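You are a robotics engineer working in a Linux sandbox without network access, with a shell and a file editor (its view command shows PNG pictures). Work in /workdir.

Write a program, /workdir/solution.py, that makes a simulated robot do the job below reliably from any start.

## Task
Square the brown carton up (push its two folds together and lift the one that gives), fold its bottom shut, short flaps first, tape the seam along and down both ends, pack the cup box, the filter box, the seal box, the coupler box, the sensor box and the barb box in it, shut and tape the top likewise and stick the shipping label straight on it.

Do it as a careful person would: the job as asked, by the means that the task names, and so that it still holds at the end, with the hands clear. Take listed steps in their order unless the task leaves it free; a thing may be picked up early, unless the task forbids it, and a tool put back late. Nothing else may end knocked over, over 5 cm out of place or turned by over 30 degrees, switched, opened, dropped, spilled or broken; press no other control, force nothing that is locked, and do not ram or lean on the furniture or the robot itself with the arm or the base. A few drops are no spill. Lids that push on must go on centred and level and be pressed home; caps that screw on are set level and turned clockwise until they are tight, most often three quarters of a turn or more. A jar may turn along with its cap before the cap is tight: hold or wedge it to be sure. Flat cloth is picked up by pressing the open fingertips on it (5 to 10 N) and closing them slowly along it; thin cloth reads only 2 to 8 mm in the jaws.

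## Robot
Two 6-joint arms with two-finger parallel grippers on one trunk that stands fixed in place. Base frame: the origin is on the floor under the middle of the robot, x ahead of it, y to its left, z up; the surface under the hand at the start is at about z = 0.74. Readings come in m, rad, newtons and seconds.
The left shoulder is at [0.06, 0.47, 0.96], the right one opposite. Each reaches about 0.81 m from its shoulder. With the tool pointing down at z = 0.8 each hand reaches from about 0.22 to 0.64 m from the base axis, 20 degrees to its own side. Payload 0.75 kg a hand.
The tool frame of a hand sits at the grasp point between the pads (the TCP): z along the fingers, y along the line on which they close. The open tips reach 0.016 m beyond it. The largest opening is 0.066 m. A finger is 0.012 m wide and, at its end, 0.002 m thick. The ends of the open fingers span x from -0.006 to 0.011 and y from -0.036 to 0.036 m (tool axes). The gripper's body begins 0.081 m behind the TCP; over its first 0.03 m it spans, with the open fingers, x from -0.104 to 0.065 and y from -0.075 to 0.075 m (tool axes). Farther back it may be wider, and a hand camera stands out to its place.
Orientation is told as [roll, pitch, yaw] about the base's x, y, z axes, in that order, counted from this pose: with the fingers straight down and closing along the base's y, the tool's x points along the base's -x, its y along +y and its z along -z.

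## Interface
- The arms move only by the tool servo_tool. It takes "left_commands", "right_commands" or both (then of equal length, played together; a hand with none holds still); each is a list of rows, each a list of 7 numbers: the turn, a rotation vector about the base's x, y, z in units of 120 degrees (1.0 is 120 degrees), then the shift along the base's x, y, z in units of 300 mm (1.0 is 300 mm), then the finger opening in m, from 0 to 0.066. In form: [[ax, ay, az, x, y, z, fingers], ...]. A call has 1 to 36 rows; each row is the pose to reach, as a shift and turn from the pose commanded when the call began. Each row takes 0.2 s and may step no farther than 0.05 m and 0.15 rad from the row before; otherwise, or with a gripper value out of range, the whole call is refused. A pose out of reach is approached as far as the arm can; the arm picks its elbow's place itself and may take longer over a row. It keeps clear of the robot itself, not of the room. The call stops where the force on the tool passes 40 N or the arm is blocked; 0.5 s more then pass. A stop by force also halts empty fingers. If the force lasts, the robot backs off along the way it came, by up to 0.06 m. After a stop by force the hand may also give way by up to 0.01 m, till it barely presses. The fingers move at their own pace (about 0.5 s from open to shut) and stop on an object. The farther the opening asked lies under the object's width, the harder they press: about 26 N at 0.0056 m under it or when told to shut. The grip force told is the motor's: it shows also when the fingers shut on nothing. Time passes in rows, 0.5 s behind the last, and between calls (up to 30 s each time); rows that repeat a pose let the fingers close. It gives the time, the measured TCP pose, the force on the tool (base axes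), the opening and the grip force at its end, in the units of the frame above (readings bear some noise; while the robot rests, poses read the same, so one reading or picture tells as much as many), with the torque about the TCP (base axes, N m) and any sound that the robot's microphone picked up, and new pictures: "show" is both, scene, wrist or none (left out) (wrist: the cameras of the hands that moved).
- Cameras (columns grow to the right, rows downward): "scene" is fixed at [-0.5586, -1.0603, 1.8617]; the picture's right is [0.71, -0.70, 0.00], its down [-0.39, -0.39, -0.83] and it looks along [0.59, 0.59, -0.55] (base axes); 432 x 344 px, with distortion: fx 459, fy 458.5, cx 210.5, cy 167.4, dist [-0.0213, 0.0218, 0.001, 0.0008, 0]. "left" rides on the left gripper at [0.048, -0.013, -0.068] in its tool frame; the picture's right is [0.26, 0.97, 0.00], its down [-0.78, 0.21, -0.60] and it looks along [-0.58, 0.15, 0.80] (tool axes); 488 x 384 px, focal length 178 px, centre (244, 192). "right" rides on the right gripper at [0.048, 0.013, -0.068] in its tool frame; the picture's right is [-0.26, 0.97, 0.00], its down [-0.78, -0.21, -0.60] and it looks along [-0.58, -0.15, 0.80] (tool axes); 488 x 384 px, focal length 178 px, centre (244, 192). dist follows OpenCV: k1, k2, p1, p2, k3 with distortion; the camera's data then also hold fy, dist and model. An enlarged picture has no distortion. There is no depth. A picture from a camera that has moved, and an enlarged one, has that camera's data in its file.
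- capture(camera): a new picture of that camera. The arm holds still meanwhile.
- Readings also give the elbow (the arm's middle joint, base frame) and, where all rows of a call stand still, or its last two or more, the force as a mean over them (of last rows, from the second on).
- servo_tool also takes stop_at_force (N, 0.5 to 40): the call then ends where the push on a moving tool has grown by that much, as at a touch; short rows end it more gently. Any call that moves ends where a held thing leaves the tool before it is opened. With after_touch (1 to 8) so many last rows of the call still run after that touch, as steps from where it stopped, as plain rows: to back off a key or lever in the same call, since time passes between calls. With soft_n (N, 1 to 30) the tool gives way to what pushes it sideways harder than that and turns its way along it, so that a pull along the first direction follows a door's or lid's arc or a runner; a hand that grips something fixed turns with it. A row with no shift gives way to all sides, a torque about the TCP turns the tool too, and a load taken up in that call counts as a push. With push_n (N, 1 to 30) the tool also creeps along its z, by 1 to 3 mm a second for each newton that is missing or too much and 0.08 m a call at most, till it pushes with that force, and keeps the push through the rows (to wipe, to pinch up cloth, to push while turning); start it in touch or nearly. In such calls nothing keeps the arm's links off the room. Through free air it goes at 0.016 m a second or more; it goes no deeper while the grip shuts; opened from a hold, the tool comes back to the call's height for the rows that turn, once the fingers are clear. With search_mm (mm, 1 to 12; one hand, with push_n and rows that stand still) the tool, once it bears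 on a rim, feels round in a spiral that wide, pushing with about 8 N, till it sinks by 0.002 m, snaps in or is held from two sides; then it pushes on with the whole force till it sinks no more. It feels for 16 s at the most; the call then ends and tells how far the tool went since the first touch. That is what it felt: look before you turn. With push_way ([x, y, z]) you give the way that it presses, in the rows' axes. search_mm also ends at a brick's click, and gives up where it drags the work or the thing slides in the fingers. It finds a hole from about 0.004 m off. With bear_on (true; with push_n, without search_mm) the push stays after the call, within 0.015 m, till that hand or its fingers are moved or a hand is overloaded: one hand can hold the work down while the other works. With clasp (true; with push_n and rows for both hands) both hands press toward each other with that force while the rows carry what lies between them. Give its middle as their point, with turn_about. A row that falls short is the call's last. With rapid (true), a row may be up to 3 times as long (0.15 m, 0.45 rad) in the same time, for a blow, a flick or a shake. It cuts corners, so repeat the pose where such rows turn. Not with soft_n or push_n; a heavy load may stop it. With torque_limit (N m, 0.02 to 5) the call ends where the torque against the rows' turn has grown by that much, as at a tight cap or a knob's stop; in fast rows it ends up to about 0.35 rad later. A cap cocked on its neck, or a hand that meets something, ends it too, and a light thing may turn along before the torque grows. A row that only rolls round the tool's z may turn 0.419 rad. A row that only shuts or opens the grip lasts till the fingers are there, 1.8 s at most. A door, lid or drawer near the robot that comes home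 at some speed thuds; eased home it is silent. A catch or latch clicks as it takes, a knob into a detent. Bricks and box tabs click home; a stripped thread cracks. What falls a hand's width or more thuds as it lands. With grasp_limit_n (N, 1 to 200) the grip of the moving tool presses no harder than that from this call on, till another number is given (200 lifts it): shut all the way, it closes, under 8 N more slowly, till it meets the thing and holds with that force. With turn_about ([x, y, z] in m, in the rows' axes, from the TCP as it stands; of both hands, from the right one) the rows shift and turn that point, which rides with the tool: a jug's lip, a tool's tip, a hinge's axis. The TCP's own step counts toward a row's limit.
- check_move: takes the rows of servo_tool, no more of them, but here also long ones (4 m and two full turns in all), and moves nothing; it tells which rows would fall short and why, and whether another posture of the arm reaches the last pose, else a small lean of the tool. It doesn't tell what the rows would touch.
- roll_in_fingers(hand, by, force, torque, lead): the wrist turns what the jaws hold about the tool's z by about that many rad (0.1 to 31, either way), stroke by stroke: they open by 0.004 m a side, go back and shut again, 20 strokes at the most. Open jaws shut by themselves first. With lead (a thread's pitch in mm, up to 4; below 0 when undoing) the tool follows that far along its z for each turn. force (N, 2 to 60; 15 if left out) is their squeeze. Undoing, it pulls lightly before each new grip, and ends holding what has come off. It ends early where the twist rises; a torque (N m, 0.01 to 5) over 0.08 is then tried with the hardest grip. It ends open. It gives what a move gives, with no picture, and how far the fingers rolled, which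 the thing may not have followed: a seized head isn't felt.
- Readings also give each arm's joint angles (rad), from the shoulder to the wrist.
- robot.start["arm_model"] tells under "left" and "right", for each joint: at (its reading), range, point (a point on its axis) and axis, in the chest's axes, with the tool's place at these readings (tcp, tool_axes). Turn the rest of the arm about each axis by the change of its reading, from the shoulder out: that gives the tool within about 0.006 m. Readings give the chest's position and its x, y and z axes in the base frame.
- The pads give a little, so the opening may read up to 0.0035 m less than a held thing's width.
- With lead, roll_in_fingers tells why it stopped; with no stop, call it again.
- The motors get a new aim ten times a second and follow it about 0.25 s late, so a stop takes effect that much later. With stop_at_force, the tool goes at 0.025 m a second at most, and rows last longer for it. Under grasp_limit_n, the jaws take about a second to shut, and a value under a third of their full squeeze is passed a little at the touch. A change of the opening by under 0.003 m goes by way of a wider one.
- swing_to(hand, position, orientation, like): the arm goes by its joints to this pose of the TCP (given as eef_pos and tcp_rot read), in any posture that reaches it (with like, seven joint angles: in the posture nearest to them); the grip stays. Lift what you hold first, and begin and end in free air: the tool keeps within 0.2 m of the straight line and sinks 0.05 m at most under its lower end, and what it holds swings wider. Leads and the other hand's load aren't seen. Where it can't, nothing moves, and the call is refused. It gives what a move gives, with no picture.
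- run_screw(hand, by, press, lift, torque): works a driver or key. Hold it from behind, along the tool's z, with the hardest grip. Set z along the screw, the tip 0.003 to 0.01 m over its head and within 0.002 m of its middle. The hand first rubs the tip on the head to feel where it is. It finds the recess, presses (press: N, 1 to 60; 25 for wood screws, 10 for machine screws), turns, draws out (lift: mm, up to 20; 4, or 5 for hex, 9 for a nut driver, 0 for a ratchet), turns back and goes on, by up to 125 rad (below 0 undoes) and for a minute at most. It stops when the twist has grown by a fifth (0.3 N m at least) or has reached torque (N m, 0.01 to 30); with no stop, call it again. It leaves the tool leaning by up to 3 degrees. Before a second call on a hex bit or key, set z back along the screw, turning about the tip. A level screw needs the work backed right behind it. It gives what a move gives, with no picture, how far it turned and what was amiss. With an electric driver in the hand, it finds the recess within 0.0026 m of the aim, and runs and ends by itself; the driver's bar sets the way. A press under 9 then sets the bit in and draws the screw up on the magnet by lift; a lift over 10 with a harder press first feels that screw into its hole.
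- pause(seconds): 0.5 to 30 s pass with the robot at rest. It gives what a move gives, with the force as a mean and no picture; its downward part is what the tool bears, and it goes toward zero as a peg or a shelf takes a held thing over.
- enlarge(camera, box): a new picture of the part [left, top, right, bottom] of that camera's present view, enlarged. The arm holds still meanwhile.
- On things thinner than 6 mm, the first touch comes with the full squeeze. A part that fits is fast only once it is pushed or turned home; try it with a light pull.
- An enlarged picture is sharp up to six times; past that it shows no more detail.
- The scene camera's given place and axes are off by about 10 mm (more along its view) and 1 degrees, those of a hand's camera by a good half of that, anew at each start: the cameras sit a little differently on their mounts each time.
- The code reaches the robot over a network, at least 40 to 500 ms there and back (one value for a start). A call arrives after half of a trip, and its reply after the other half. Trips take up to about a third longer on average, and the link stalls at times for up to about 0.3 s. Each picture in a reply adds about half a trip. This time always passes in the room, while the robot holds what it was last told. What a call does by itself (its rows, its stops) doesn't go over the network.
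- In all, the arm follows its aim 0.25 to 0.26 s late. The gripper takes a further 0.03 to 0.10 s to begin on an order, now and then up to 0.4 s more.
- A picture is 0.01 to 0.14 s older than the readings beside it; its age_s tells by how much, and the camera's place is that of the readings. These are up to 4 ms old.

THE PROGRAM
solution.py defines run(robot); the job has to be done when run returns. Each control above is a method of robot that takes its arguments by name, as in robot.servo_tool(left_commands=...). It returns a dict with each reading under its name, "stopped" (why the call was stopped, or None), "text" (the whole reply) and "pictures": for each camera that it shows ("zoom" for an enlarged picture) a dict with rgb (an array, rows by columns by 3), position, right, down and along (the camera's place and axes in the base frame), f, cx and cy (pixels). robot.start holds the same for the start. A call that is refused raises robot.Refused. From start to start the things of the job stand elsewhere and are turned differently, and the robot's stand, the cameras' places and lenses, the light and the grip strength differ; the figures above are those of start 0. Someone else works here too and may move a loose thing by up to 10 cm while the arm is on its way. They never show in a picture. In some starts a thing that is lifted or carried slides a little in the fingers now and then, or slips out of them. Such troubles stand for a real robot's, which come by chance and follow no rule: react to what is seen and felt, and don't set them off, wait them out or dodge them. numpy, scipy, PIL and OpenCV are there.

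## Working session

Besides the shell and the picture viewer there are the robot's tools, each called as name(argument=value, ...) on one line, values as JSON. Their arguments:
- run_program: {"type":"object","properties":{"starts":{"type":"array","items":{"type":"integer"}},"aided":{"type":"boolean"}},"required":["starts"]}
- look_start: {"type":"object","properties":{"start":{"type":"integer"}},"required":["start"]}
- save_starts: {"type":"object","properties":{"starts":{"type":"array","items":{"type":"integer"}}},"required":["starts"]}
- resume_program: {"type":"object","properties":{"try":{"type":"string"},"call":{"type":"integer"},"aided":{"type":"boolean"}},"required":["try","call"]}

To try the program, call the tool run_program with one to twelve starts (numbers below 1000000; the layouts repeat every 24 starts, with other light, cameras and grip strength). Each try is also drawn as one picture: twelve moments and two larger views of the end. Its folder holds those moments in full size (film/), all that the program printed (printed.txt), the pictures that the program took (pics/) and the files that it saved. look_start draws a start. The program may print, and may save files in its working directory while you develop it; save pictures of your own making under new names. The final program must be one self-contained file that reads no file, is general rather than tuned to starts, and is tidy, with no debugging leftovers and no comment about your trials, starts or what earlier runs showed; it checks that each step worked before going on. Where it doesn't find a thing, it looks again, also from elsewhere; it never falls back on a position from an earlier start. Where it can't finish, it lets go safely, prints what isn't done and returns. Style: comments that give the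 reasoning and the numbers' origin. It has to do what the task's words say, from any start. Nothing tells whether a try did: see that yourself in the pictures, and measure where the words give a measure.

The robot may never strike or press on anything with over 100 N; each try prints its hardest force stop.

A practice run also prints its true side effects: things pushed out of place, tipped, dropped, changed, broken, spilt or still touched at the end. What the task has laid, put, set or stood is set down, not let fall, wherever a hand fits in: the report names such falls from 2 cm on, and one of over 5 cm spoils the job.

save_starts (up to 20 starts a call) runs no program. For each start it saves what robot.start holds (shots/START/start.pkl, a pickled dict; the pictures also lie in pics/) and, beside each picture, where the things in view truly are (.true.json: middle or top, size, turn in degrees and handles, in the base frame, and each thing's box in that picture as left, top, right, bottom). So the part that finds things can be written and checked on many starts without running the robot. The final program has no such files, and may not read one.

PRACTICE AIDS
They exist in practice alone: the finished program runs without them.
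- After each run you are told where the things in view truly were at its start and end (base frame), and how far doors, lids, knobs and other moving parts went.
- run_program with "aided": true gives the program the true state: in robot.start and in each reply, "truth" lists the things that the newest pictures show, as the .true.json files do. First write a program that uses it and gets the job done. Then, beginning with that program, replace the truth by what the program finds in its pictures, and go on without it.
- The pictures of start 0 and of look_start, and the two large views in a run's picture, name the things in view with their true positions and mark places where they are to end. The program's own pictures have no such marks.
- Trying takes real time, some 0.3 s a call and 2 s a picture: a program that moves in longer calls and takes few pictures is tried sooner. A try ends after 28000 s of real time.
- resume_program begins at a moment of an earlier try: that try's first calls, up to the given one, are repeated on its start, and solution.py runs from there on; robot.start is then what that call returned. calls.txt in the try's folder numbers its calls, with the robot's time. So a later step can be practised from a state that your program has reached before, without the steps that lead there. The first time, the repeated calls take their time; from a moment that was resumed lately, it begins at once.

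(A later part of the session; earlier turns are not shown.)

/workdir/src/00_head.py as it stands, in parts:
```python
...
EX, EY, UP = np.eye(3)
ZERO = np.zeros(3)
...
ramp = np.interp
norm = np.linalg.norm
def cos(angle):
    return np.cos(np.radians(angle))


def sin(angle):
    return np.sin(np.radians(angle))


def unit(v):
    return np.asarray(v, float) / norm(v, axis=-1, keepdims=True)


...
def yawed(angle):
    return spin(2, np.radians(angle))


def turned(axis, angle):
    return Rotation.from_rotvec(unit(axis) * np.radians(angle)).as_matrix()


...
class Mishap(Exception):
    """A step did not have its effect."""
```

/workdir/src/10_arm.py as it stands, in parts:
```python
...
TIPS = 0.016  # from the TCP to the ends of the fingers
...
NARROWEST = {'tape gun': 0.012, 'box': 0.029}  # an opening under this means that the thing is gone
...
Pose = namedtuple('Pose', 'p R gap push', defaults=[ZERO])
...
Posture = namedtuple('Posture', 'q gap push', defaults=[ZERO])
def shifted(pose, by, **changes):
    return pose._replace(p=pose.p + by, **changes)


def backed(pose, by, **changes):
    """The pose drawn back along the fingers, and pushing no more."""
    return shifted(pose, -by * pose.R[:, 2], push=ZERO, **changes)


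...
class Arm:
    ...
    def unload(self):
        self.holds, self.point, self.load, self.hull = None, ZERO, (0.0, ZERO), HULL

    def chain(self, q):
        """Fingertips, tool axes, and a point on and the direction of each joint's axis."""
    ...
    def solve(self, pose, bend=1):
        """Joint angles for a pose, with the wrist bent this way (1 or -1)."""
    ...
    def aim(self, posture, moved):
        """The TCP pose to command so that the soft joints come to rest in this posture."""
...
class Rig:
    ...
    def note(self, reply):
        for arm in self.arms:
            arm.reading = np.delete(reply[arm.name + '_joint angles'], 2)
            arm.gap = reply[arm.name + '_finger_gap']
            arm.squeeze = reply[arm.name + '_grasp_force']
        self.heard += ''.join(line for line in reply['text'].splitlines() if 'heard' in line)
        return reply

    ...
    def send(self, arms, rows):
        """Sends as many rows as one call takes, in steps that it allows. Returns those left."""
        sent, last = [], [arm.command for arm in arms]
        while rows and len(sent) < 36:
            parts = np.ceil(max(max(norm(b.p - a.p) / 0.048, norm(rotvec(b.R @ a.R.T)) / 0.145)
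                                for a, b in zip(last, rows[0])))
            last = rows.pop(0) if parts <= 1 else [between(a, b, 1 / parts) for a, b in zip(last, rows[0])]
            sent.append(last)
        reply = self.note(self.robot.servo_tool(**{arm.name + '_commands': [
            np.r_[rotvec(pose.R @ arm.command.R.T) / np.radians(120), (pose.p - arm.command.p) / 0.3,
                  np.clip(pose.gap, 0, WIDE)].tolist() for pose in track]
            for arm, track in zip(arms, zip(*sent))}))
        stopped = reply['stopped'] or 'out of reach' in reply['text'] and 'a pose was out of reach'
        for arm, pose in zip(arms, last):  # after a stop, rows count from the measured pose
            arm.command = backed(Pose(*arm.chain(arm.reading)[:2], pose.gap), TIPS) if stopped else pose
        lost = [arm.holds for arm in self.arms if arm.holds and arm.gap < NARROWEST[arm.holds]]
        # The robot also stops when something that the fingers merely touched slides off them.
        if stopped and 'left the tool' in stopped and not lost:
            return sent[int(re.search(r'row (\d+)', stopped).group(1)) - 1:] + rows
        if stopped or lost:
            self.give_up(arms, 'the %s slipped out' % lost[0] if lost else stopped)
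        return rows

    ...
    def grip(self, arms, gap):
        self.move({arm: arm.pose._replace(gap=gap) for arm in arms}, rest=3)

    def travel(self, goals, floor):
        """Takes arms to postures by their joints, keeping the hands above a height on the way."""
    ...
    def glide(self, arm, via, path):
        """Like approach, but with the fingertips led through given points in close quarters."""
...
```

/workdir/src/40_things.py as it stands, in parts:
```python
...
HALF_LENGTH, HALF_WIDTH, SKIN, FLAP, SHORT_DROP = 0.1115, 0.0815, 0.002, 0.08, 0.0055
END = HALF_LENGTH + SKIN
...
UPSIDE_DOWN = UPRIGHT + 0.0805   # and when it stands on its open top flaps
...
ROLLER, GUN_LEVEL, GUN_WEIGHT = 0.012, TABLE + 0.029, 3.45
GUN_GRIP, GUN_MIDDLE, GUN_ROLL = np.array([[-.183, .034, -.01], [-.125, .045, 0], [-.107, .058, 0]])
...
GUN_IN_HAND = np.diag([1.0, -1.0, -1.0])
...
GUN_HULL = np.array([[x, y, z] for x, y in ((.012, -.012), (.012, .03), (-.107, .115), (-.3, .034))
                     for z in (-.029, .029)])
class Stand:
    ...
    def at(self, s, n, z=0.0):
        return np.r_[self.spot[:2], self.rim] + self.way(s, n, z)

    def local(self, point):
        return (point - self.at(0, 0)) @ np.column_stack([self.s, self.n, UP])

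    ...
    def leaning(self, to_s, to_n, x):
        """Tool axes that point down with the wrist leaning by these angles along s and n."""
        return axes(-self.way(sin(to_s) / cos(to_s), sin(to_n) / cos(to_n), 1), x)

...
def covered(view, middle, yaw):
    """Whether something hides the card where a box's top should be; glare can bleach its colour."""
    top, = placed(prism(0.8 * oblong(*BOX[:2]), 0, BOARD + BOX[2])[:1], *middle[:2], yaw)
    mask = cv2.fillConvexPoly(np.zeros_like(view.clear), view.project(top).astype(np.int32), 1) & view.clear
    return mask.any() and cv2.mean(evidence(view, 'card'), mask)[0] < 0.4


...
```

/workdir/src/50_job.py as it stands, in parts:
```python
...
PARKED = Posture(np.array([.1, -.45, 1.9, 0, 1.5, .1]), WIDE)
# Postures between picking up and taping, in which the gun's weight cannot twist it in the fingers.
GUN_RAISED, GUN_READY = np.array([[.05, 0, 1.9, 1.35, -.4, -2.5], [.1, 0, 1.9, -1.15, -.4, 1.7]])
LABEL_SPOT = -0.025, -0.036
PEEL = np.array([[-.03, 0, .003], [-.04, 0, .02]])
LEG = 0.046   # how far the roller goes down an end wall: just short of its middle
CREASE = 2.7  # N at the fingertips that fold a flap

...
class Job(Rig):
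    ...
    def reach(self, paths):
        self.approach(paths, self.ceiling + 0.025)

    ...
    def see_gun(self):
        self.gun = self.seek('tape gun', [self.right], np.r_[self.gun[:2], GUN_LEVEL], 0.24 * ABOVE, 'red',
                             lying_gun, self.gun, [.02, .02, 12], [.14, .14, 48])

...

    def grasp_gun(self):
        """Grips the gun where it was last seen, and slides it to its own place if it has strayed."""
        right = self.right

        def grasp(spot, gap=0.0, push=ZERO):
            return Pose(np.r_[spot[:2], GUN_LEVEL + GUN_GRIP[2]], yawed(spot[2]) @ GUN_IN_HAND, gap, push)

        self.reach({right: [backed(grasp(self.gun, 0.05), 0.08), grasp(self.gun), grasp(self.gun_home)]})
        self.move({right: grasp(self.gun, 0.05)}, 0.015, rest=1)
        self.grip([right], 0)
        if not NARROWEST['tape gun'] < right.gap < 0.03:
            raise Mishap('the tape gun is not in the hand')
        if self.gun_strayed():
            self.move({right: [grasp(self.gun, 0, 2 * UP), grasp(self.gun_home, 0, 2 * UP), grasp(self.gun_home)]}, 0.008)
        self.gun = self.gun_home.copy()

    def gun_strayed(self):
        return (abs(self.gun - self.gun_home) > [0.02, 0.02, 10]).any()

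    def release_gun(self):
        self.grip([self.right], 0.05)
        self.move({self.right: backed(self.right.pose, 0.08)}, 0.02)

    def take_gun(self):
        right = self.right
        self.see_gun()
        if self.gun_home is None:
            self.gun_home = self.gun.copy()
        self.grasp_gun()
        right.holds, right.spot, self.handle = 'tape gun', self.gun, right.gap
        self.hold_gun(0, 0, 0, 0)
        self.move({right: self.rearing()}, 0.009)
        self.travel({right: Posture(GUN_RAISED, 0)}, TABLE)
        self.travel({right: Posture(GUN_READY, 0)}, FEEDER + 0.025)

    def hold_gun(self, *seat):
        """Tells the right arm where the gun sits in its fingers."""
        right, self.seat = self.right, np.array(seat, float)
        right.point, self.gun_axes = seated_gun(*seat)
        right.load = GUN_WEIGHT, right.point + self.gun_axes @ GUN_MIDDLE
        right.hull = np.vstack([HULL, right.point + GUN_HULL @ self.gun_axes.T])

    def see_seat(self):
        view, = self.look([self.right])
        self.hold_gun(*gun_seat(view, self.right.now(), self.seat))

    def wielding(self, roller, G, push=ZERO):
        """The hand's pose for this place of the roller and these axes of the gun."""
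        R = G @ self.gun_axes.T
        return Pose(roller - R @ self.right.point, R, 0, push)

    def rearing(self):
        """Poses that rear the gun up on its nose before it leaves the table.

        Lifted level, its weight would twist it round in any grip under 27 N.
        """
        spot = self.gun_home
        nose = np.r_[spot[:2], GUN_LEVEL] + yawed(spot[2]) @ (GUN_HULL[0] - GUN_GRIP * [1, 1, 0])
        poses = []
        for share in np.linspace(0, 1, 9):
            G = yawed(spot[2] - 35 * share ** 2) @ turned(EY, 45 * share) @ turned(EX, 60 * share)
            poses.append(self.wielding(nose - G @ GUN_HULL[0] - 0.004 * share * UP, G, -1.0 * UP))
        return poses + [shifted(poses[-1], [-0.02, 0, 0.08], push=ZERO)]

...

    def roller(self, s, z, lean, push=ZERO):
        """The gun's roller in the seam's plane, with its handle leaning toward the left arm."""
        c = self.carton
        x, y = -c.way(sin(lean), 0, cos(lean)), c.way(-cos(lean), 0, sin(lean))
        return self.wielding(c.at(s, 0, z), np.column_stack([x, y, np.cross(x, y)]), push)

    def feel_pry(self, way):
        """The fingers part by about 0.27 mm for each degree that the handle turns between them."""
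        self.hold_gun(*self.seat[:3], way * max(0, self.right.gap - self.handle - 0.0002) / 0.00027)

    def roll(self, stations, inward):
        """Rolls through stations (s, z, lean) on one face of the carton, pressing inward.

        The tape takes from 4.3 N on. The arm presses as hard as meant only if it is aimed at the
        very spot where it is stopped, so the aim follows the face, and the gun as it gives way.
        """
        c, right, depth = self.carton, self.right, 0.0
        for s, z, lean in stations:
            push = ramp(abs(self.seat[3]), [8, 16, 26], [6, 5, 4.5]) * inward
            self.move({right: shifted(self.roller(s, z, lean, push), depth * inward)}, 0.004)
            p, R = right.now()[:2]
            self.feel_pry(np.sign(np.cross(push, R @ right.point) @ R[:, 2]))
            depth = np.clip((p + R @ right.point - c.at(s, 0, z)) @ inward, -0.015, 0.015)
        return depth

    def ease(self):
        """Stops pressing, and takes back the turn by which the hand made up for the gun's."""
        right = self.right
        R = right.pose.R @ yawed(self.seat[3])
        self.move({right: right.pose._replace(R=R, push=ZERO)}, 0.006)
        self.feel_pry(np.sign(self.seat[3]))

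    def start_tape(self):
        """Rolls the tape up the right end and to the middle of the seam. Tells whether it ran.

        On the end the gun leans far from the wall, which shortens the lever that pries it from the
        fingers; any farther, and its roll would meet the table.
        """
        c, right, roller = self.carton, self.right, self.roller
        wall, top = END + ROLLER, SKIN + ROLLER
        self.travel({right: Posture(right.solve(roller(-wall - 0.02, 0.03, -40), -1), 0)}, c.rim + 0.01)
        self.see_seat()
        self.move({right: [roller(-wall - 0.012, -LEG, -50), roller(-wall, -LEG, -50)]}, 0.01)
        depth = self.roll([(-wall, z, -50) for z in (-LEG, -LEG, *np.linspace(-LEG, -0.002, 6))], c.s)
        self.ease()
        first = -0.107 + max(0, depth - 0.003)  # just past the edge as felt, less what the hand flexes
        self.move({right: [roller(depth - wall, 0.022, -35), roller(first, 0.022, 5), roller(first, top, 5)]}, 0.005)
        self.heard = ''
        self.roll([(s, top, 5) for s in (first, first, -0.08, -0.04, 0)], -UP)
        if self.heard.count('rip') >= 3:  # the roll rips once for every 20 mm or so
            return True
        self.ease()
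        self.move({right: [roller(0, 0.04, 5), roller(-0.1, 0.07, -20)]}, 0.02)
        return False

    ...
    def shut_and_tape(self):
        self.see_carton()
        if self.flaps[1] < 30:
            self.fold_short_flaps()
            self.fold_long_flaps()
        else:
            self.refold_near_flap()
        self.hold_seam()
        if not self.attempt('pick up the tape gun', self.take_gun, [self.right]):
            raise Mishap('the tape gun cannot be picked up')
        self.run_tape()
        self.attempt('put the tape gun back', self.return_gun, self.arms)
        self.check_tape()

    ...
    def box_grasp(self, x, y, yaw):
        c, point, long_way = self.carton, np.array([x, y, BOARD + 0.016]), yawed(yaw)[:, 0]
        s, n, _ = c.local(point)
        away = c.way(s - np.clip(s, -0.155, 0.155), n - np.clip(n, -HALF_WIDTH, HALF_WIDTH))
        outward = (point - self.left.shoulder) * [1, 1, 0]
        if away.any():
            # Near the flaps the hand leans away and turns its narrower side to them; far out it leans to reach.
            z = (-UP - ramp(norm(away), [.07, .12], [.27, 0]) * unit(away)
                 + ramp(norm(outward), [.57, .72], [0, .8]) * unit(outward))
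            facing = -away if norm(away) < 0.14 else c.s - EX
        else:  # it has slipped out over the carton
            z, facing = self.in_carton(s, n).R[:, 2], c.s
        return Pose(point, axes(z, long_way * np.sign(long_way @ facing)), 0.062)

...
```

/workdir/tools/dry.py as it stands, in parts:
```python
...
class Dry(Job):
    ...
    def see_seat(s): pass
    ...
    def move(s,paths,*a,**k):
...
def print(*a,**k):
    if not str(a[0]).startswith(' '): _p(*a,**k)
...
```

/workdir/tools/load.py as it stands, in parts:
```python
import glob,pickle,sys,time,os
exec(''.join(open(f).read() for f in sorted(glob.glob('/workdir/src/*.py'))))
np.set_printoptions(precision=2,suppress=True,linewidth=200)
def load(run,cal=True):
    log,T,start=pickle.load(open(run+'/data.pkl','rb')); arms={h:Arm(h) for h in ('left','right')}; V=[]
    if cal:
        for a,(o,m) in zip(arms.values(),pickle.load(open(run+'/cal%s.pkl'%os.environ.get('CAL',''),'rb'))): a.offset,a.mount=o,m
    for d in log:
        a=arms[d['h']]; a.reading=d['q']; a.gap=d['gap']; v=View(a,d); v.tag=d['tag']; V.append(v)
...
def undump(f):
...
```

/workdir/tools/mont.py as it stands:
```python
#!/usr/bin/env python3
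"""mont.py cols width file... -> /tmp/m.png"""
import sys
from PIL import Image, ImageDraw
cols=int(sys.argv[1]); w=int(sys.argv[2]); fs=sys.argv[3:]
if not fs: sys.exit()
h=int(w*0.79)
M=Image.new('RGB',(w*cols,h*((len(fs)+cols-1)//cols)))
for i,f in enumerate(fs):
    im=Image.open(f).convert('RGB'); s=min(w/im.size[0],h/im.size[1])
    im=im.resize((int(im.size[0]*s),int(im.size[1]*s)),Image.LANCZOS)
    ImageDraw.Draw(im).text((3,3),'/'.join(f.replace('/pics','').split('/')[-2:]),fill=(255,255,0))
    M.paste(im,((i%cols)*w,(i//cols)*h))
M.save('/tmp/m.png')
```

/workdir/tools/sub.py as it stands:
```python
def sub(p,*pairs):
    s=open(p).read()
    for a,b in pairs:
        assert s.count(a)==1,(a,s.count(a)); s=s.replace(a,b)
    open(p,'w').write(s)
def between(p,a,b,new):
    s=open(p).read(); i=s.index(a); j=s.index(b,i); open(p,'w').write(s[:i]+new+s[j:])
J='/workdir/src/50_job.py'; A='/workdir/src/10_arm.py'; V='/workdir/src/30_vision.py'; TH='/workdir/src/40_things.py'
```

```bash
cd /workdir && tools/mont.py 4 400 runs/073_start23/v/t{1,2}_seam.jpg runs/073_start15/v/t{3,4}_seam.jpg $(ls runs/073_start{19,22}/z/*MISHAP*.jpg | sed -n '1p;4p;6p') $(ls runs/073_start17/z/*MISHAP_pack.jpg | head -1)
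```

```text
(no output)
```

View /tmp/m.png

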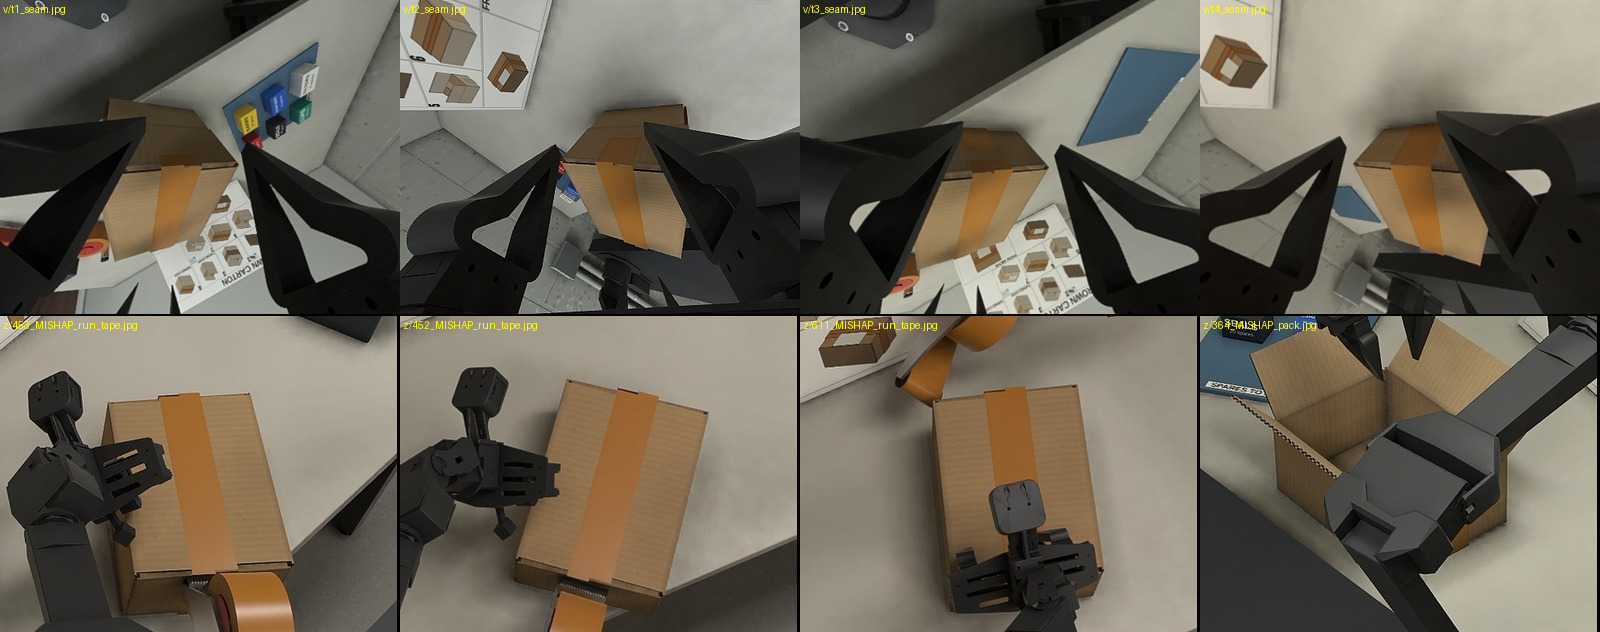

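```bash
cd /workdir/runs && g(){ echo "== $1"; grep -A$3 "seat" 073_start$1/out.txt | sed -n "$2" | sed "s/ r/r/g; s/ [bt]\[[-0 ]*\]//g" | cut -c1-190; }; g 23 1,7p 6; grep -A7 "take_gun C 46" 073_start15/out.txt | head -8| sed "s/ r/r/g" | cut -c1-190; grep -A6 "take_gun C 4[34]" 073_start21/out.txt | sed "s/ r/r/g" | cut -c1-190; grep -h -o "row [0-9]*: the arm would.*" 073_start{19,16,22}/out.txt | cut -c1-100; grep -B1 -A3 "blocked" 073_start22/out.txt | head -5 | cut -c1-150; sed -n '/def run_tape/,/def check_tape/p' ../src/50_job.py | grep -n "" | wc -l; grep -n "def run_tape\|def roll(\|def put_gun_back" ../src/50_job.py
```

```text
== 23
   seat 4 -1 d0.5 p0.0 true -4 16 d1.8 p-0.3 q0.90
rrr <11 p-3>rrrrr <6 p0> <6 p0>rrrrrr <6 p-0>r    [207]roll:607r 9 -6 11 dq0.03 g22
    [208]roll:607r 2 1 13 dq0.03 g22
    [209]roll:607r 1 1 12 dq0.03 g22
r    [210]roll:607r 32 -19 28 dq0.07 g22
r    [211]roll:607r 29 -16 28 dq0.07 g23
    [212]roll:607r 29 -17 23 dq0.06 g23
[434] 1016s take_gun C 465 48 790 y-39 t90 GUN -5 2 d1 p-0
   seat -4 -2 d0.8 p0.0 true -6 1 d0.9 p-0.4 q0.81
r snaprr <5 p-6>rrrr <-5 p0> <-3 p0>rrrrrr <-4 p-0>r    [468]roll:607r 2 3 17 dq0.02 g22
    [469]roll:607r 3 5 18 dq0.02 g22
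    [470]roll:607r 3 4 19 dq0.02 g22
 <-3 p0>    [471] ease:617r 3 5 18 dq0.02 g22
 snap[476] 1121srun_tape C 465 47 790 y-39 t90 GUN -4 1 d-0 p1
   seat -3 -2 d0.8 p0.0 true -4 1 d-0.1 p0.6 q0.87
[440] 1036s take_gun C 439 65 790 y-36 t90 GUN -3 9 d4 p0
   seat 0 -1 d4.0 p0.0 true -3 7 d4.1 p0.9 q0.85
rr snaprr <0 p-16>rrrrr <-4 p0>r <0 p1>rrrrr <-2 p-0>r    [471]roll:607r 12 -5 -3 dq0.02 g24
    [472]roll:607r 11 -5 -3 dq0.02 g26
r    [475]roll:607r 3 2 12 dq0.01 g27
    [476]roll:607r 3 5 15 dq0.02 g27
 <-1 p19>    [477] ease:617r 9 1 12 dq0.02 g26
row 4: the arm would meet the robot's body; short by 0.004 m and 0.017 rad); rip
row 4: the arm would meet the robot's body; short by 0.003 m and 0.017 rad); rip
row 4: the arm would meet the robot's body; short by 0.003 m and 0.0 rad)
row 4: the arm would meet the robot's body; short by 0.004 m and 0.0 rad)
row 4: the arm would meet the robot's body; short by 0.004 m and 0.0 rad); stops so far: 1
row 1: the arm would meet the robot's body; short by 0.004 m and 0.017 rad)
row 1: the arm would meet the robot's body; short by 0.008 m and 0.035 rad); stops so far: 1
    [453] let_go:841 l -0 -9 13 dq0.02 g24
  [455] snap; stops so far: 1; stopped in row 18 (right hand): the arm was blocked; the commanded pose is now the measured one
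Trying to let go: stopped in row 18 (right hand): the arm was blocked; the commanded pose is now the measured one.
  [456] stops so far: 1
    [456] let_go:841 r 1 3 11 dq0.02 g22
31
563:    def put_gun_back(self):
598:    def roll(self, stations, inward):
643:    def run_tape(self):
```

```bash
cd /workdir/runs && grep -A12 "\[524\]" 073_start15/out.txt | sed "s/ r/r/g; s/ [bt]\[[-0 ]*\]//g" | cut -c1-150; grep -A7 "\[364\]" 073_start23/out.txt | sed "s/ r/r/g; s/ [bt]\[[-0 ]*\]//g" | cut -c1-150; sed -n '178,184p' 073_start18/calls.txt | cut -c1-150; cd ..; tools/mont.py 4 400 $(ls runs/073_start15/z/*MISHAP_{take_gun,run_tape}.jpg | head -2) $(ls runs/073_start23/z/*MISHAP_run_tape.jpg) $(ls runs/073_start17/pics/*left.png | awk -F/ '{n=substr($NF,1,3)+0; if(n>425&&n<450)print}' | head -5)
```

```text
  [524] stopped inrow 11 (right hand): the held thing left the tool; the commanded pose is now the measured one
!! take_gun: the tape gun slipped out
Trying to pick up the tape gun: the tape gun slipped out.
    [527] let_go:845r 4 4 14 dq0.02 g25
    [529] let_go:850r 3 4 15 dq0.09 g66
[543] 1307s take_gun GUN -6 1 d1 p0
   seat -6 -2 d1.2 p0.0 true -7 1 d0.5 p-0.2 q0.82
r snapr    [551]roll:607r -13 10 -5 dq0.02 g22
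    [552]roll:607r -14 13 -6 dq0.03 g22
    [553]roll:607r -16 13 -5 dq0.03 g22
    [554]roll:607r -15 14 -5 dq0.03 g22
 <15 p-0>r    [558]roll:607r -3 -4 -16 dq0.02 g22
    [559]roll:607r -4 -6 -17 dq0.02 g22
  [364] stopped inrow 12 (right hand): the held thing left the tool; the commanded pose is now the measured one
!! take_gun: the tape gun slipped out
Trying to pick up the tape gun: the tape gun slipped out.
    [366] let_go:841r 3 -0 19 dq0.05 g25
    [367] let_go:845r 5 4 19 dq0.03 g25
    [369] let_go:850r 4 3 21 dq0.11 g66
[383] 983s take_gun C 404 -107 869 y-37 t90 GUN 2 18 d7 p-0
   seat 8 4 d5.5 p0.0 true 0 19 d6.7 p-0.2 q0.89
178 407.9 s servo_tool
179 412.5 s servo_tool
180 414.0 s swing_to
181 415.4 s servo_tool
182 420.6 s servo_tool
183 420.8 s enlarge
184 422.3 s servo_tool
```

View /tmp/m.png

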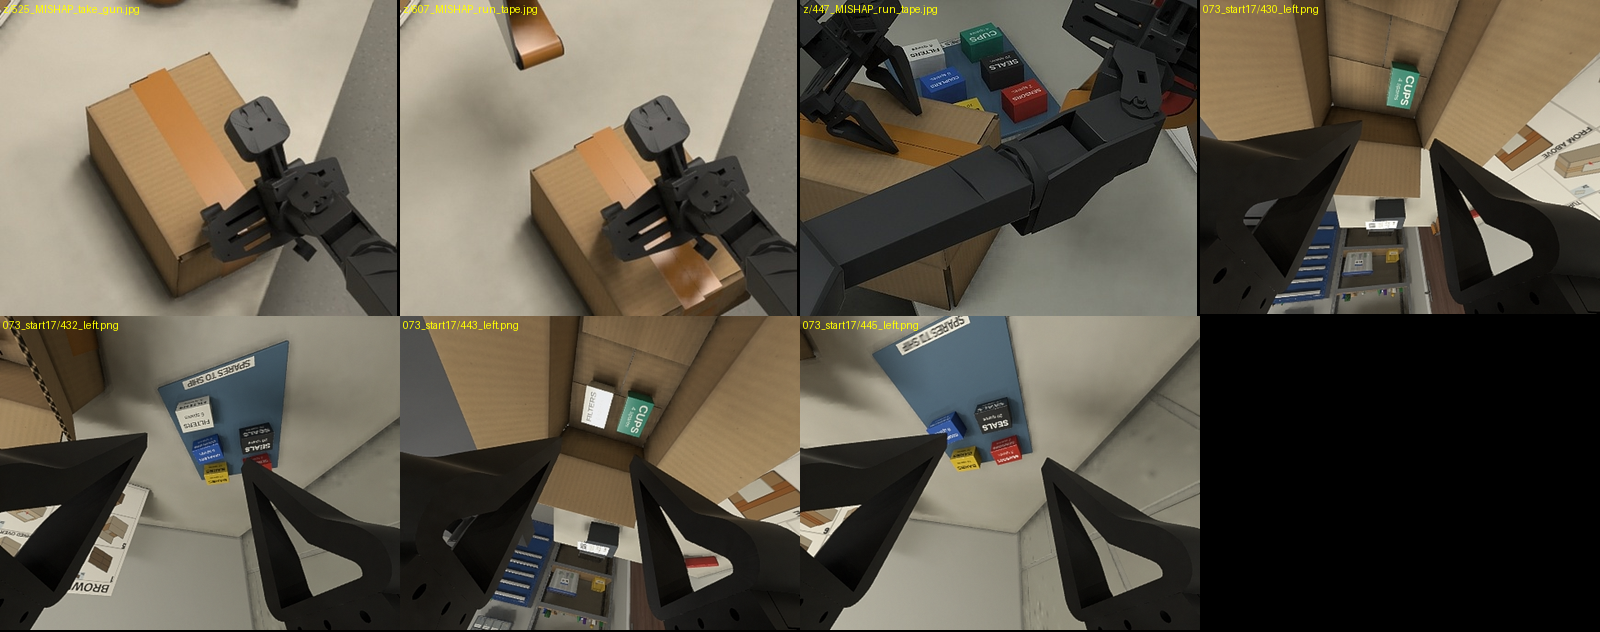

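```bash
cd /workdir
cat > /tmp/a.py <<'E'
exec(open('tools/load.py').read())
for k in (17,18):
    f=sorted(glob.glob('runs/073_start%d/v/*tape.pkl'%k)); 
    for g in (f[0],f[1]): t=undump(g)[5]['red tape gun']; print({a:t[a] for a in t if a in('centre','yaw','tilt','handles','foot_top_z','size')})
E
python3 /tmp/a.py; Q=take_gun,start_tape,run_tape,roll python3 tools/dry.py 19 zzz | sed 's/; /\n/g' | grep -v " l\[" | sed 's/.*:/:/; s/ r\[ */[/; s/  */ /g' | tr '\n' ' ' | cut -c1-1700
```

```text
{'centre': [0.445, -0.295, 0.769], 'size': [0.307, 0.125, 0.058], 'yaw': 4.0, 'tilt': 0, 'foot_top_z': [0.74, 0.798], 'handles': [[0.353, -0.319, 0.769]]}
{'centre': [0.6, -0.522, 1.091], 'size': [0.307, 0.125, 0.058], 'yaw': -104.0, 'tilt': 71, 'foot_top_z': [0.978, 1.203], 'handles': [[0.618, -0.43, 1.104]]}
{'centre': [0.413, -0.308, 0.769], 'size': [0.307, 0.125, 0.058], 'yaw': 6.0, 'tilt': 0, 'foot_top_z': [0.74, 0.798], 'handles': [[0.322, -0.335, 0.769]]}
{'centre': [0.582, -0.568, 1.121], 'size': [0.307, 0.125, 0.058], 'yaw': -110.0, 'tilt': 78, 'foot_top_z': [1.009, 1.234], 'handles': [[0.61, -0.478, 1.136]]}
:530[1.3 1.3 -2.6] :531T[1.3 0.2 -2.5] :531T[1.4 -0.4 -2.5] :532T[-1.2 -0.4 1.7] :628T[-1.1 -0.8 1.6] :630[-0.9 -0.9 1.5] :607[-0.9 -0.9 1.5] :607[-0.9 -0.9 1.5] :607[-0.9 -0.9 1.5] :607[-0.9 -0.9 1.5] :607[-0.9 -0.9 1.5] :607[-0.9 -0.9 1.6] :607[-0.9 -0.9 1.6] :607[-0.9 -0.9 1.6] :634[-0.7 -0.5 0.5] :607[-0.7 -0.5 0.5] :607[-0.7 -0.5 0.5] :607[-0.5 -0.5 0.4] :607[-0.3 -0.5 0.2] :607[-0.1 -0.5 0. ] :607[-0.5 -0.6 0.7] :607[-0. -0.5 -0.2] :607[0.3 -0.5 -0.4] :607[0.6 -0.5 -0.9] :607[0.8 -0.6 -1.1] :658[0.9 -0.9 -2. ] :607[0.9 -0.9 -2. ] :607[0.9 -0.9 -2. ] :607[0.9 -0.9 -2. ] :607[0.9 -0.9 -2. ] :607[0.9 -0.9 -2. ] :607[0.9 -0.9 -1.9] :665[0.7 -0.7 -1.1] :667[1.1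 -0.6 -1.4] :669[-1. -0.6 1.3] :530[1.3 1.3 -2.6] :531T[1.3 0.2 -2.5] :531T[1.4 -0.4 -2.5] :532T[-1.2 -0.4 1.7] :628T[-0.9 -0.9 1.4] :630[-0.8 -1. 1.4] :607[-0.8 -1. 1.4] :607[-0.8 -1. 1.4] :607[-0.8 -1. 1.4] :607[-0.8 -1. 1.4] :607[-0.8 -1. 1.4] :607[-0.8 -1. 1.4] :607[-0.8 -1. 1.4] :607[-0.8 -1. 1.4] :634[-0.5 -0.7 0.3] :607[-0.5 -0.7 0.3] :607[-0.5 -0.7 0.3] :607[-0.4 -0.7 0.2] :607[-0.2 -0.7 0.1] :607[-0.1 -0.7 -0. ] :607[-0.4 -0.8 0.6] :607[-0. -0.7 -0.2] :607[0.2 -0.7 -0.3] :607[0.4 -0.7 -0.7] :607[0.6 -0.8 -0.9] :658[0.8 -1. -1.9] :607[0.8 -1. -1.9] :607[0.8 -1. -1.9] :607[0.8 -1. -1.9] :607[0.8 -1. -1.8] :607[0.8 -1. -1.7] :607[0.8 -1. -1.7] :665[0.6 -0.9 -0.9] :667[0.8 -0.7 -1.1] :669[-0.8 -0.7 1. ] 1 layouts, time 1112.0 
```

```bash
cd /workdir && cp -r src bak/src_$(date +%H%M) && python3 - <<'E'
exec(open('tools/sub.py').read())
sub(A,("""        reply = self.note(self.robot.servo_tool(""","""        idle = {arm: arm.reading for arm in self.arms if arm not in arms}
        reply = self.note(self.robot.servo_tool("""),
("""        for arm, pose in zip(arms, last):  # after a stop, rows count from the measured pose
            arm.command = backed(Pose(*arm.chain(arm.reading)[:2], pose.gap), TIPS) if stopped else pose
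""","""        for arm, pose in zip(arms, last):
            arm.command = arm.aim(Posture(arm.reading + arm.offset, pose.gap), 0.0) if stopped else pose
        if reply['stopped']:  # a stop makes the measured pose the commanded one, for both arms
            for arm, reading in idle.items():
                arm.command = backed(Pose(*arm.chain(reading)[:2], arm.command.gap), TIPS)
"""))
between(J,"# Postures between picking up","LABEL_SPOT =","")
sub(J,("LEG = 0.046   # how far the roller goes down an end wall: just short of its middle\n",""))
between(J,"    def grasp_gun(self):","    def hold_gun(",'''    def gun_strayed(self):
        return (abs(self.gun - self.gun_home) > [0.02, 0.02, 10]).any()

    def shut_on_gun(self, grasp):
        self.move({self.right: grasp._replace(gap=0.05, push=ZERO)}, 0.015, rest=1)
        self.grip([self.right], 0)
        if not NARROWEST['tape gun'] < self.right.gap < 0.033:
            raise Mishap('the tape gun is not in the hand')

    def release_gun(self):
        self.grip([self.right], 0.05)
        self.move({self.right: backed(self.right.pose, 0.08)}, 0.02)

    def fetch_gun(self):
        """Finds the gun, and brings it back to its own place if it has fallen or been pushed."""
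        right = self.right

        def grasp(spot, push=ZERO):
            return Pose(np.r_[spot[:2], GUN_LEVEL + GUN_GRIP[2]], yawed(spot[2]) @ GUN_IN_HAND, 0, push)

        for _ in range(3):
            self.see_gun()
            if self.gun_home is None:
                self.gun_home = self.gun.copy()
            if not self.gun_strayed():
                return
            way = [grasp(self.gun), grasp(self.gun, 2 * UP), grasp(self.gun_home, 2 * UP), grasp(self.gun_home)]
            self.reach({right: [backed(way[0], 0.08, gap=0.05)] + way})
            self.shut_on_gun(way[0])
            self.move({right: way}, 0.008)
            self.release_gun()
            self.gun = self.gun_home.copy()
        raise Mishap('the tape gun is not in its place')

    def take_gun(self):
        right = self.right
        self.fetch_gun()
        self.hold_gun(0, 0, 0, 0)
        way = self.gun_way()
        right.unload()
        self.travel({right: Posture(right.solve(backed(way[0], 0.08), -1), 0.05)}, self.ceiling + 0.025)
        self.shut_on_gun(shifted(way[0], -0.005 * UP))
        right.holds, right.spot = 'tape gun', self.gun
        self.hold_gun(0, 0, 0, 0)
        self.move({right: way}, 0.009)
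        self.handle = right.gap

''')
between(J,"    def rearing(self):","    def roller(",'''    def gun_way(self):
        """Poses from where the gun lies to just before the carton's right end, low over the table.

        It rears up on its nose first: lifted level, its weight would twist it in any grip under
        27 N. It starts rolled by 12 degrees, or the wrist could not be bent the way that taping needs.
        """
        (*spot, yaw), point = self.gun_home, self.right.point
        nose = np.r_[spot, GUN_LEVEL] + yawed(yaw) @ (GUN_HULL[0] - GUN_GRIP * [1, 1, 0])
        poses = []
        for share in np.linspace(0, 1, 9):
            G = yawed(yaw - 35 * share ** 2) @ turned(EY, 45 * share) @ turned(EX, 12 + 48 * share)
            poses.append(self.wielding(nose - G @ GUN_HULL[0] - 0.004 * share * UP, G, -1.0 * UP))
        a, b = shifted(poses[-1], 0.025 * UP, push=ZERO), self.roller(-END - ROLLER - 0.025, -0.03, -45)
        for share in np.linspace(0, 1, 7):
            pose = between(shifted(a, a.R @ point), shifted(b, b.R @ point), share)
            poses.append(shifted(pose, -pose.R @ point))
        return poses

    def put_gun_back(self):
        c, right, way = self.carton, self.right, self.gun_way()[::-1]
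        s, n, z = c.local(right.pose.p + right.pose.R @ right.point)
        if s > -END - ROLLER - 0.015 and abs(n) < 0.05:
            out = shifted(right.pose, 0.015 * np.sign(s) * (z < 0) * c.s, push=ZERO)
            self.move({right: [out, shifted(out, max(0, 0.05 - z) * UP), self.roller(min(s, 0), 0.05, 0),
                               self.roller(-END - 0.045, 0.04, -35)]}, 0.02)
        else:
            way = way[np.argmin([norm(pose.R - right.pose.R) for pose in way]):]
        self.move({right: way}, 0.009)
        down = shifted(right.pose, -0.005 * UP, push=ZERO)
        right.unload()
        self.move({right: down}, rest=1)
        self.release_gun()

    def return_gun(self):
        if self.right.holds:
            self.see_seat()
            self.put_gun_back()
        self.move({self.left: [backed(self.left.pose, 0), backed(self.left.pose, 0.06)]}, 0.012)
        self.fetch_gun()
        self.gun_home = None

''')
between(J,"    def roller(","    def feel_pry",'''    def roller(self, s, z, lean, skew=0.0, push=ZERO):
        """The gun's roller in the seam's plane. The handle leans toward the left arm; skew lifts the wrist."""
        c = self.carton
        x, y = -c.way(sin(lean), 0, cos(lean)), c.way(-cos(lean), 0, sin(lean))
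        return self.wielding(c.at(s, 0, z), turned(c.s, skew) @ np.column_stack([x, y, np.cross(x, y)]), push)

''')
sub(J,("Rolls through stations (s, z, lean) on","Rolls through stations (as roller takes them) on"),("for s, z, lean in stations:","for s, z, *angles in stations:"),("self.roller(s, z, lean, push)","self.roller(s, z, *angles, push=push)"))
between(J,"    def start_tape(self):","    def check_tape",'''    def start_tape(self, leg):
        """Rolls the tape up the right end and to the middle of the seam. Tells whether it ran.

        On the end the gun leans far from the wall, which shortens the lever that pries it from the
        fingers; any farther, and its roll would meet the table.
        """
        c, right, roller = self.carton, self.right, self.roller
        wall, top = END + ROLLER, SKIN + ROLLER
        self.see_seat()
        self.move({right: [roller(-wall - 0.012, -leg, -50), roller(-wall, -leg, -50)]}, 0.01)
        depth = self.roll([(-wall, z, -50) for z in (-leg, -leg, *np.linspace(-leg, -0.002, 6))], c.s)
        self.ease()
        first = -0.107 + max(0, depth - 0.003)  # just past the edge as felt, less what the hand flexes
        self.move({right: [roller(depth - wall, 0.022, -35), roller(first, 0.022, 5), roller(first, top, 5)]}, 0.005)
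        self.heard = ''
        self.roll([(s, top, 5) for s in (first, first, -0.08, -0.04, 0)], -UP)
        if self.heard.count('rip') >= 3:  # the roll rips once for every 20 mm or so
            return True
        self.ease()
        self.move({right: [roller(0, 0.04, 5), roller(-wall - 0.03, 0.04, -35)]}, 0.02)
        return False

    def run_tape(self):
        """Tapes from low on the right end, along the seam and down the left end, and cuts the tape."""
        c, left, right, roller = self.carton, self.left, self.right, self.roller
        wall, top = END + ROLLER, SKIN + ROLLER
        # The roller stays above the walls' middle. At the upright carton's left end the hand would
        # meet the robot's platform, unless it stands steeper and its wrist is lifted.
        leg, steep, skew = (0.038, 68, 10) if c.rim < UPSIDE_DOWN else (0.046, 78, 0)
        if not any(self.start_tape(leg) for _ in range(2)):
            raise Mishap('no tape came off the roll')
        # Half the seam holds the flaps now; the left hand makes way and steadies the carton.
        aside = Pose(c.at(0.02, 0.066, SKIN), c.leaning(25, 35, c.s), 0)
        self.roll([(0, top, -20)], -UP)
        self.move({left: [shifted(left.pose, up * UP, push=ZERO) for up in (0, 0.04)]}, 0.01)
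        self.glide(left, [aside.p + c.way(0.06, 0.02, 0.04)], [shifted(aside, 0.02 * UP), aside])
        self.move({left: [aside, aside._replace(push=-12 * UP)]}, 0.01, rest=2)
        top -= self.roll([(s, top, lean) for s, lean in ((0, 10), (0.04, 12), (0.08, 20), (0.109, 25))], -UP)
        self.ease()
        # The soft arm trails, so the roller goes round the edge in the air, or it would stick on it.
        self.move({right: [roller(END, top + 0.007, 30), roller(wall + 0.008, top + 0.004, 50),
                           roller(wall + 0.008, -0.006, 75, skew), roller(wall, -0.006, 78, skew)]}, 0.005)
        wall -= self.roll([(wall, z, ramp(z, [-leg, -0.006], [steep, 78]), skew)
                           for z in (-0.006, -0.006, *np.linspace(-0.006, -leg, 5))], -c.s)
        self.ease()
        # Tipping the gun up brings its blade, 0.0266 m from the roller's axis, against the tape.
        self.move({right: [roller(wall + max(0, 0.0266 * cos(lean + 23) - ROLLER), -leg, lean, push=-2.5 * c.s)
                           for lean in range(50, 29, -5)]}, 0.004)
        self.move({right: [roller(wall + 0.005, -leg, 30), roller(wall + 0.025, -leg, 30)]}, 0.006)
        self.feel_pry(np.sign(self.seat[3]))

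''')
sub(J,("""        self.run_tape()
""","""        self.move({self.left: self.left.pose}, rest=2)  # presses anew, in case a stop has eased it
        self.run_tape()
"""),
("+ ramp(norm(outward), [.57, .72], [0, .8]) * unit(outward))","+ ramp(norm(outward), [.592, .67, .72], [0, .37, .7]) * unit(outward))"))
sub(TH,("mask)[0] < 0.4","mask)[0] < 0.65"))
E
Q=take_gun,put_gun_back python3 tools/dry.py 19 zzz | sed 's/; /\n/g' | sed 's/.*:/:/; s/ r\[ */[/; s/  */ /g' | tr '\n' ' ' | cut -c1-400; echo;  python3 tools/dry.py tape _gun roll pack 2>&1 | cut -c1-200
```

```text
:536T[-1.5 0.1 0.3] :536T[-2.9 -1. 0. ] :540[-1. -0.9 1.5] :582[-1.1 -0.8 1.6] :586[-2.8 -0.8 -0. ] :589[-2.8 -0.8 -0. ] :536T[-1.5 0.1 0.3] :536T[-2.9 -1. 0. ] :540[-0.9 -1. 1.4] :582[-0.9 -0.9 1.4] :586[-2.8 -0.8 -0. ] :589[-2.8 -0.8 -0. ] 1 layouts, time 1052.0 

shut_on_gun:500  r feeder 2 fing @10 x3
release_gun:506  r feeder 2 fing @10 x3
take_gun:536T  r SWING -29  @15 x24
pack:765  l IKdeg -12 q12 @5 x1 | l IKmm -26  @5 x1 | l board 2 fing @14 x1
pack:766  l IKmm -26  @5 x1 | l IKdeg -12 q12 @5 x1
pack:770  l IKdeg -49 q12 @5 x1
pack.set_box_down:780  l carton 5 cam @2 x24
pack.set_box_down:782  l carton 5 cam @2 x24
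bring_to_gun.see_carton:85T  l SWING -22  @8 x3 | r SWING -14  @8 x3
see_gun:92T  r SWING -30  @10 x24
^shut_on_gun:500  r feeder 2 fing @10 x3
^release_gun:506  r feeder 2 fing @10 x3
^take_gun:536T  r SWING -29  @15 x24
^see_gun:92T  r SWING -30  @10 x24
24 layouts, time 1072.0
```

```bash
cd /workdir; ls; wc -l src/*.py dev/*.py; cat dev/cfg.py; cat tools/build.sh; ls runs | tail -15
```

```text
__pycache__
bak
dev
edges.pkl
exp
lay.pkl
lib.py
pics
runs
shots
solution.py
src
start0
states
tools
   73 src/00_head.py
  331 src/10_arm.py
  102 src/20_calib.py
  123 src/30_vision.py
  153 src/40_things.py
  887 src/50_job.py
    0 dev/cfg.py
   18 dev/collect.py
   27 dev/dev.py
  144 dev/run.py
 1858 total
#!/bin/bash
cd /workdir
if [ "$1" = final ]; then cat src/*.py > solution.py; else cat src/*.py dev/dev.py ${1:-dev/run.py} > solution.py; fi
python3 -c "import ast;ast.parse(open('solution.py').read())"
068_start9
069_start9
070_start9
071_start10
072_start10
073_start14
073_start15
073_start16
073_start17
073_start18
073_start19
073_start21
073_start22
073_start23
073_start5
```

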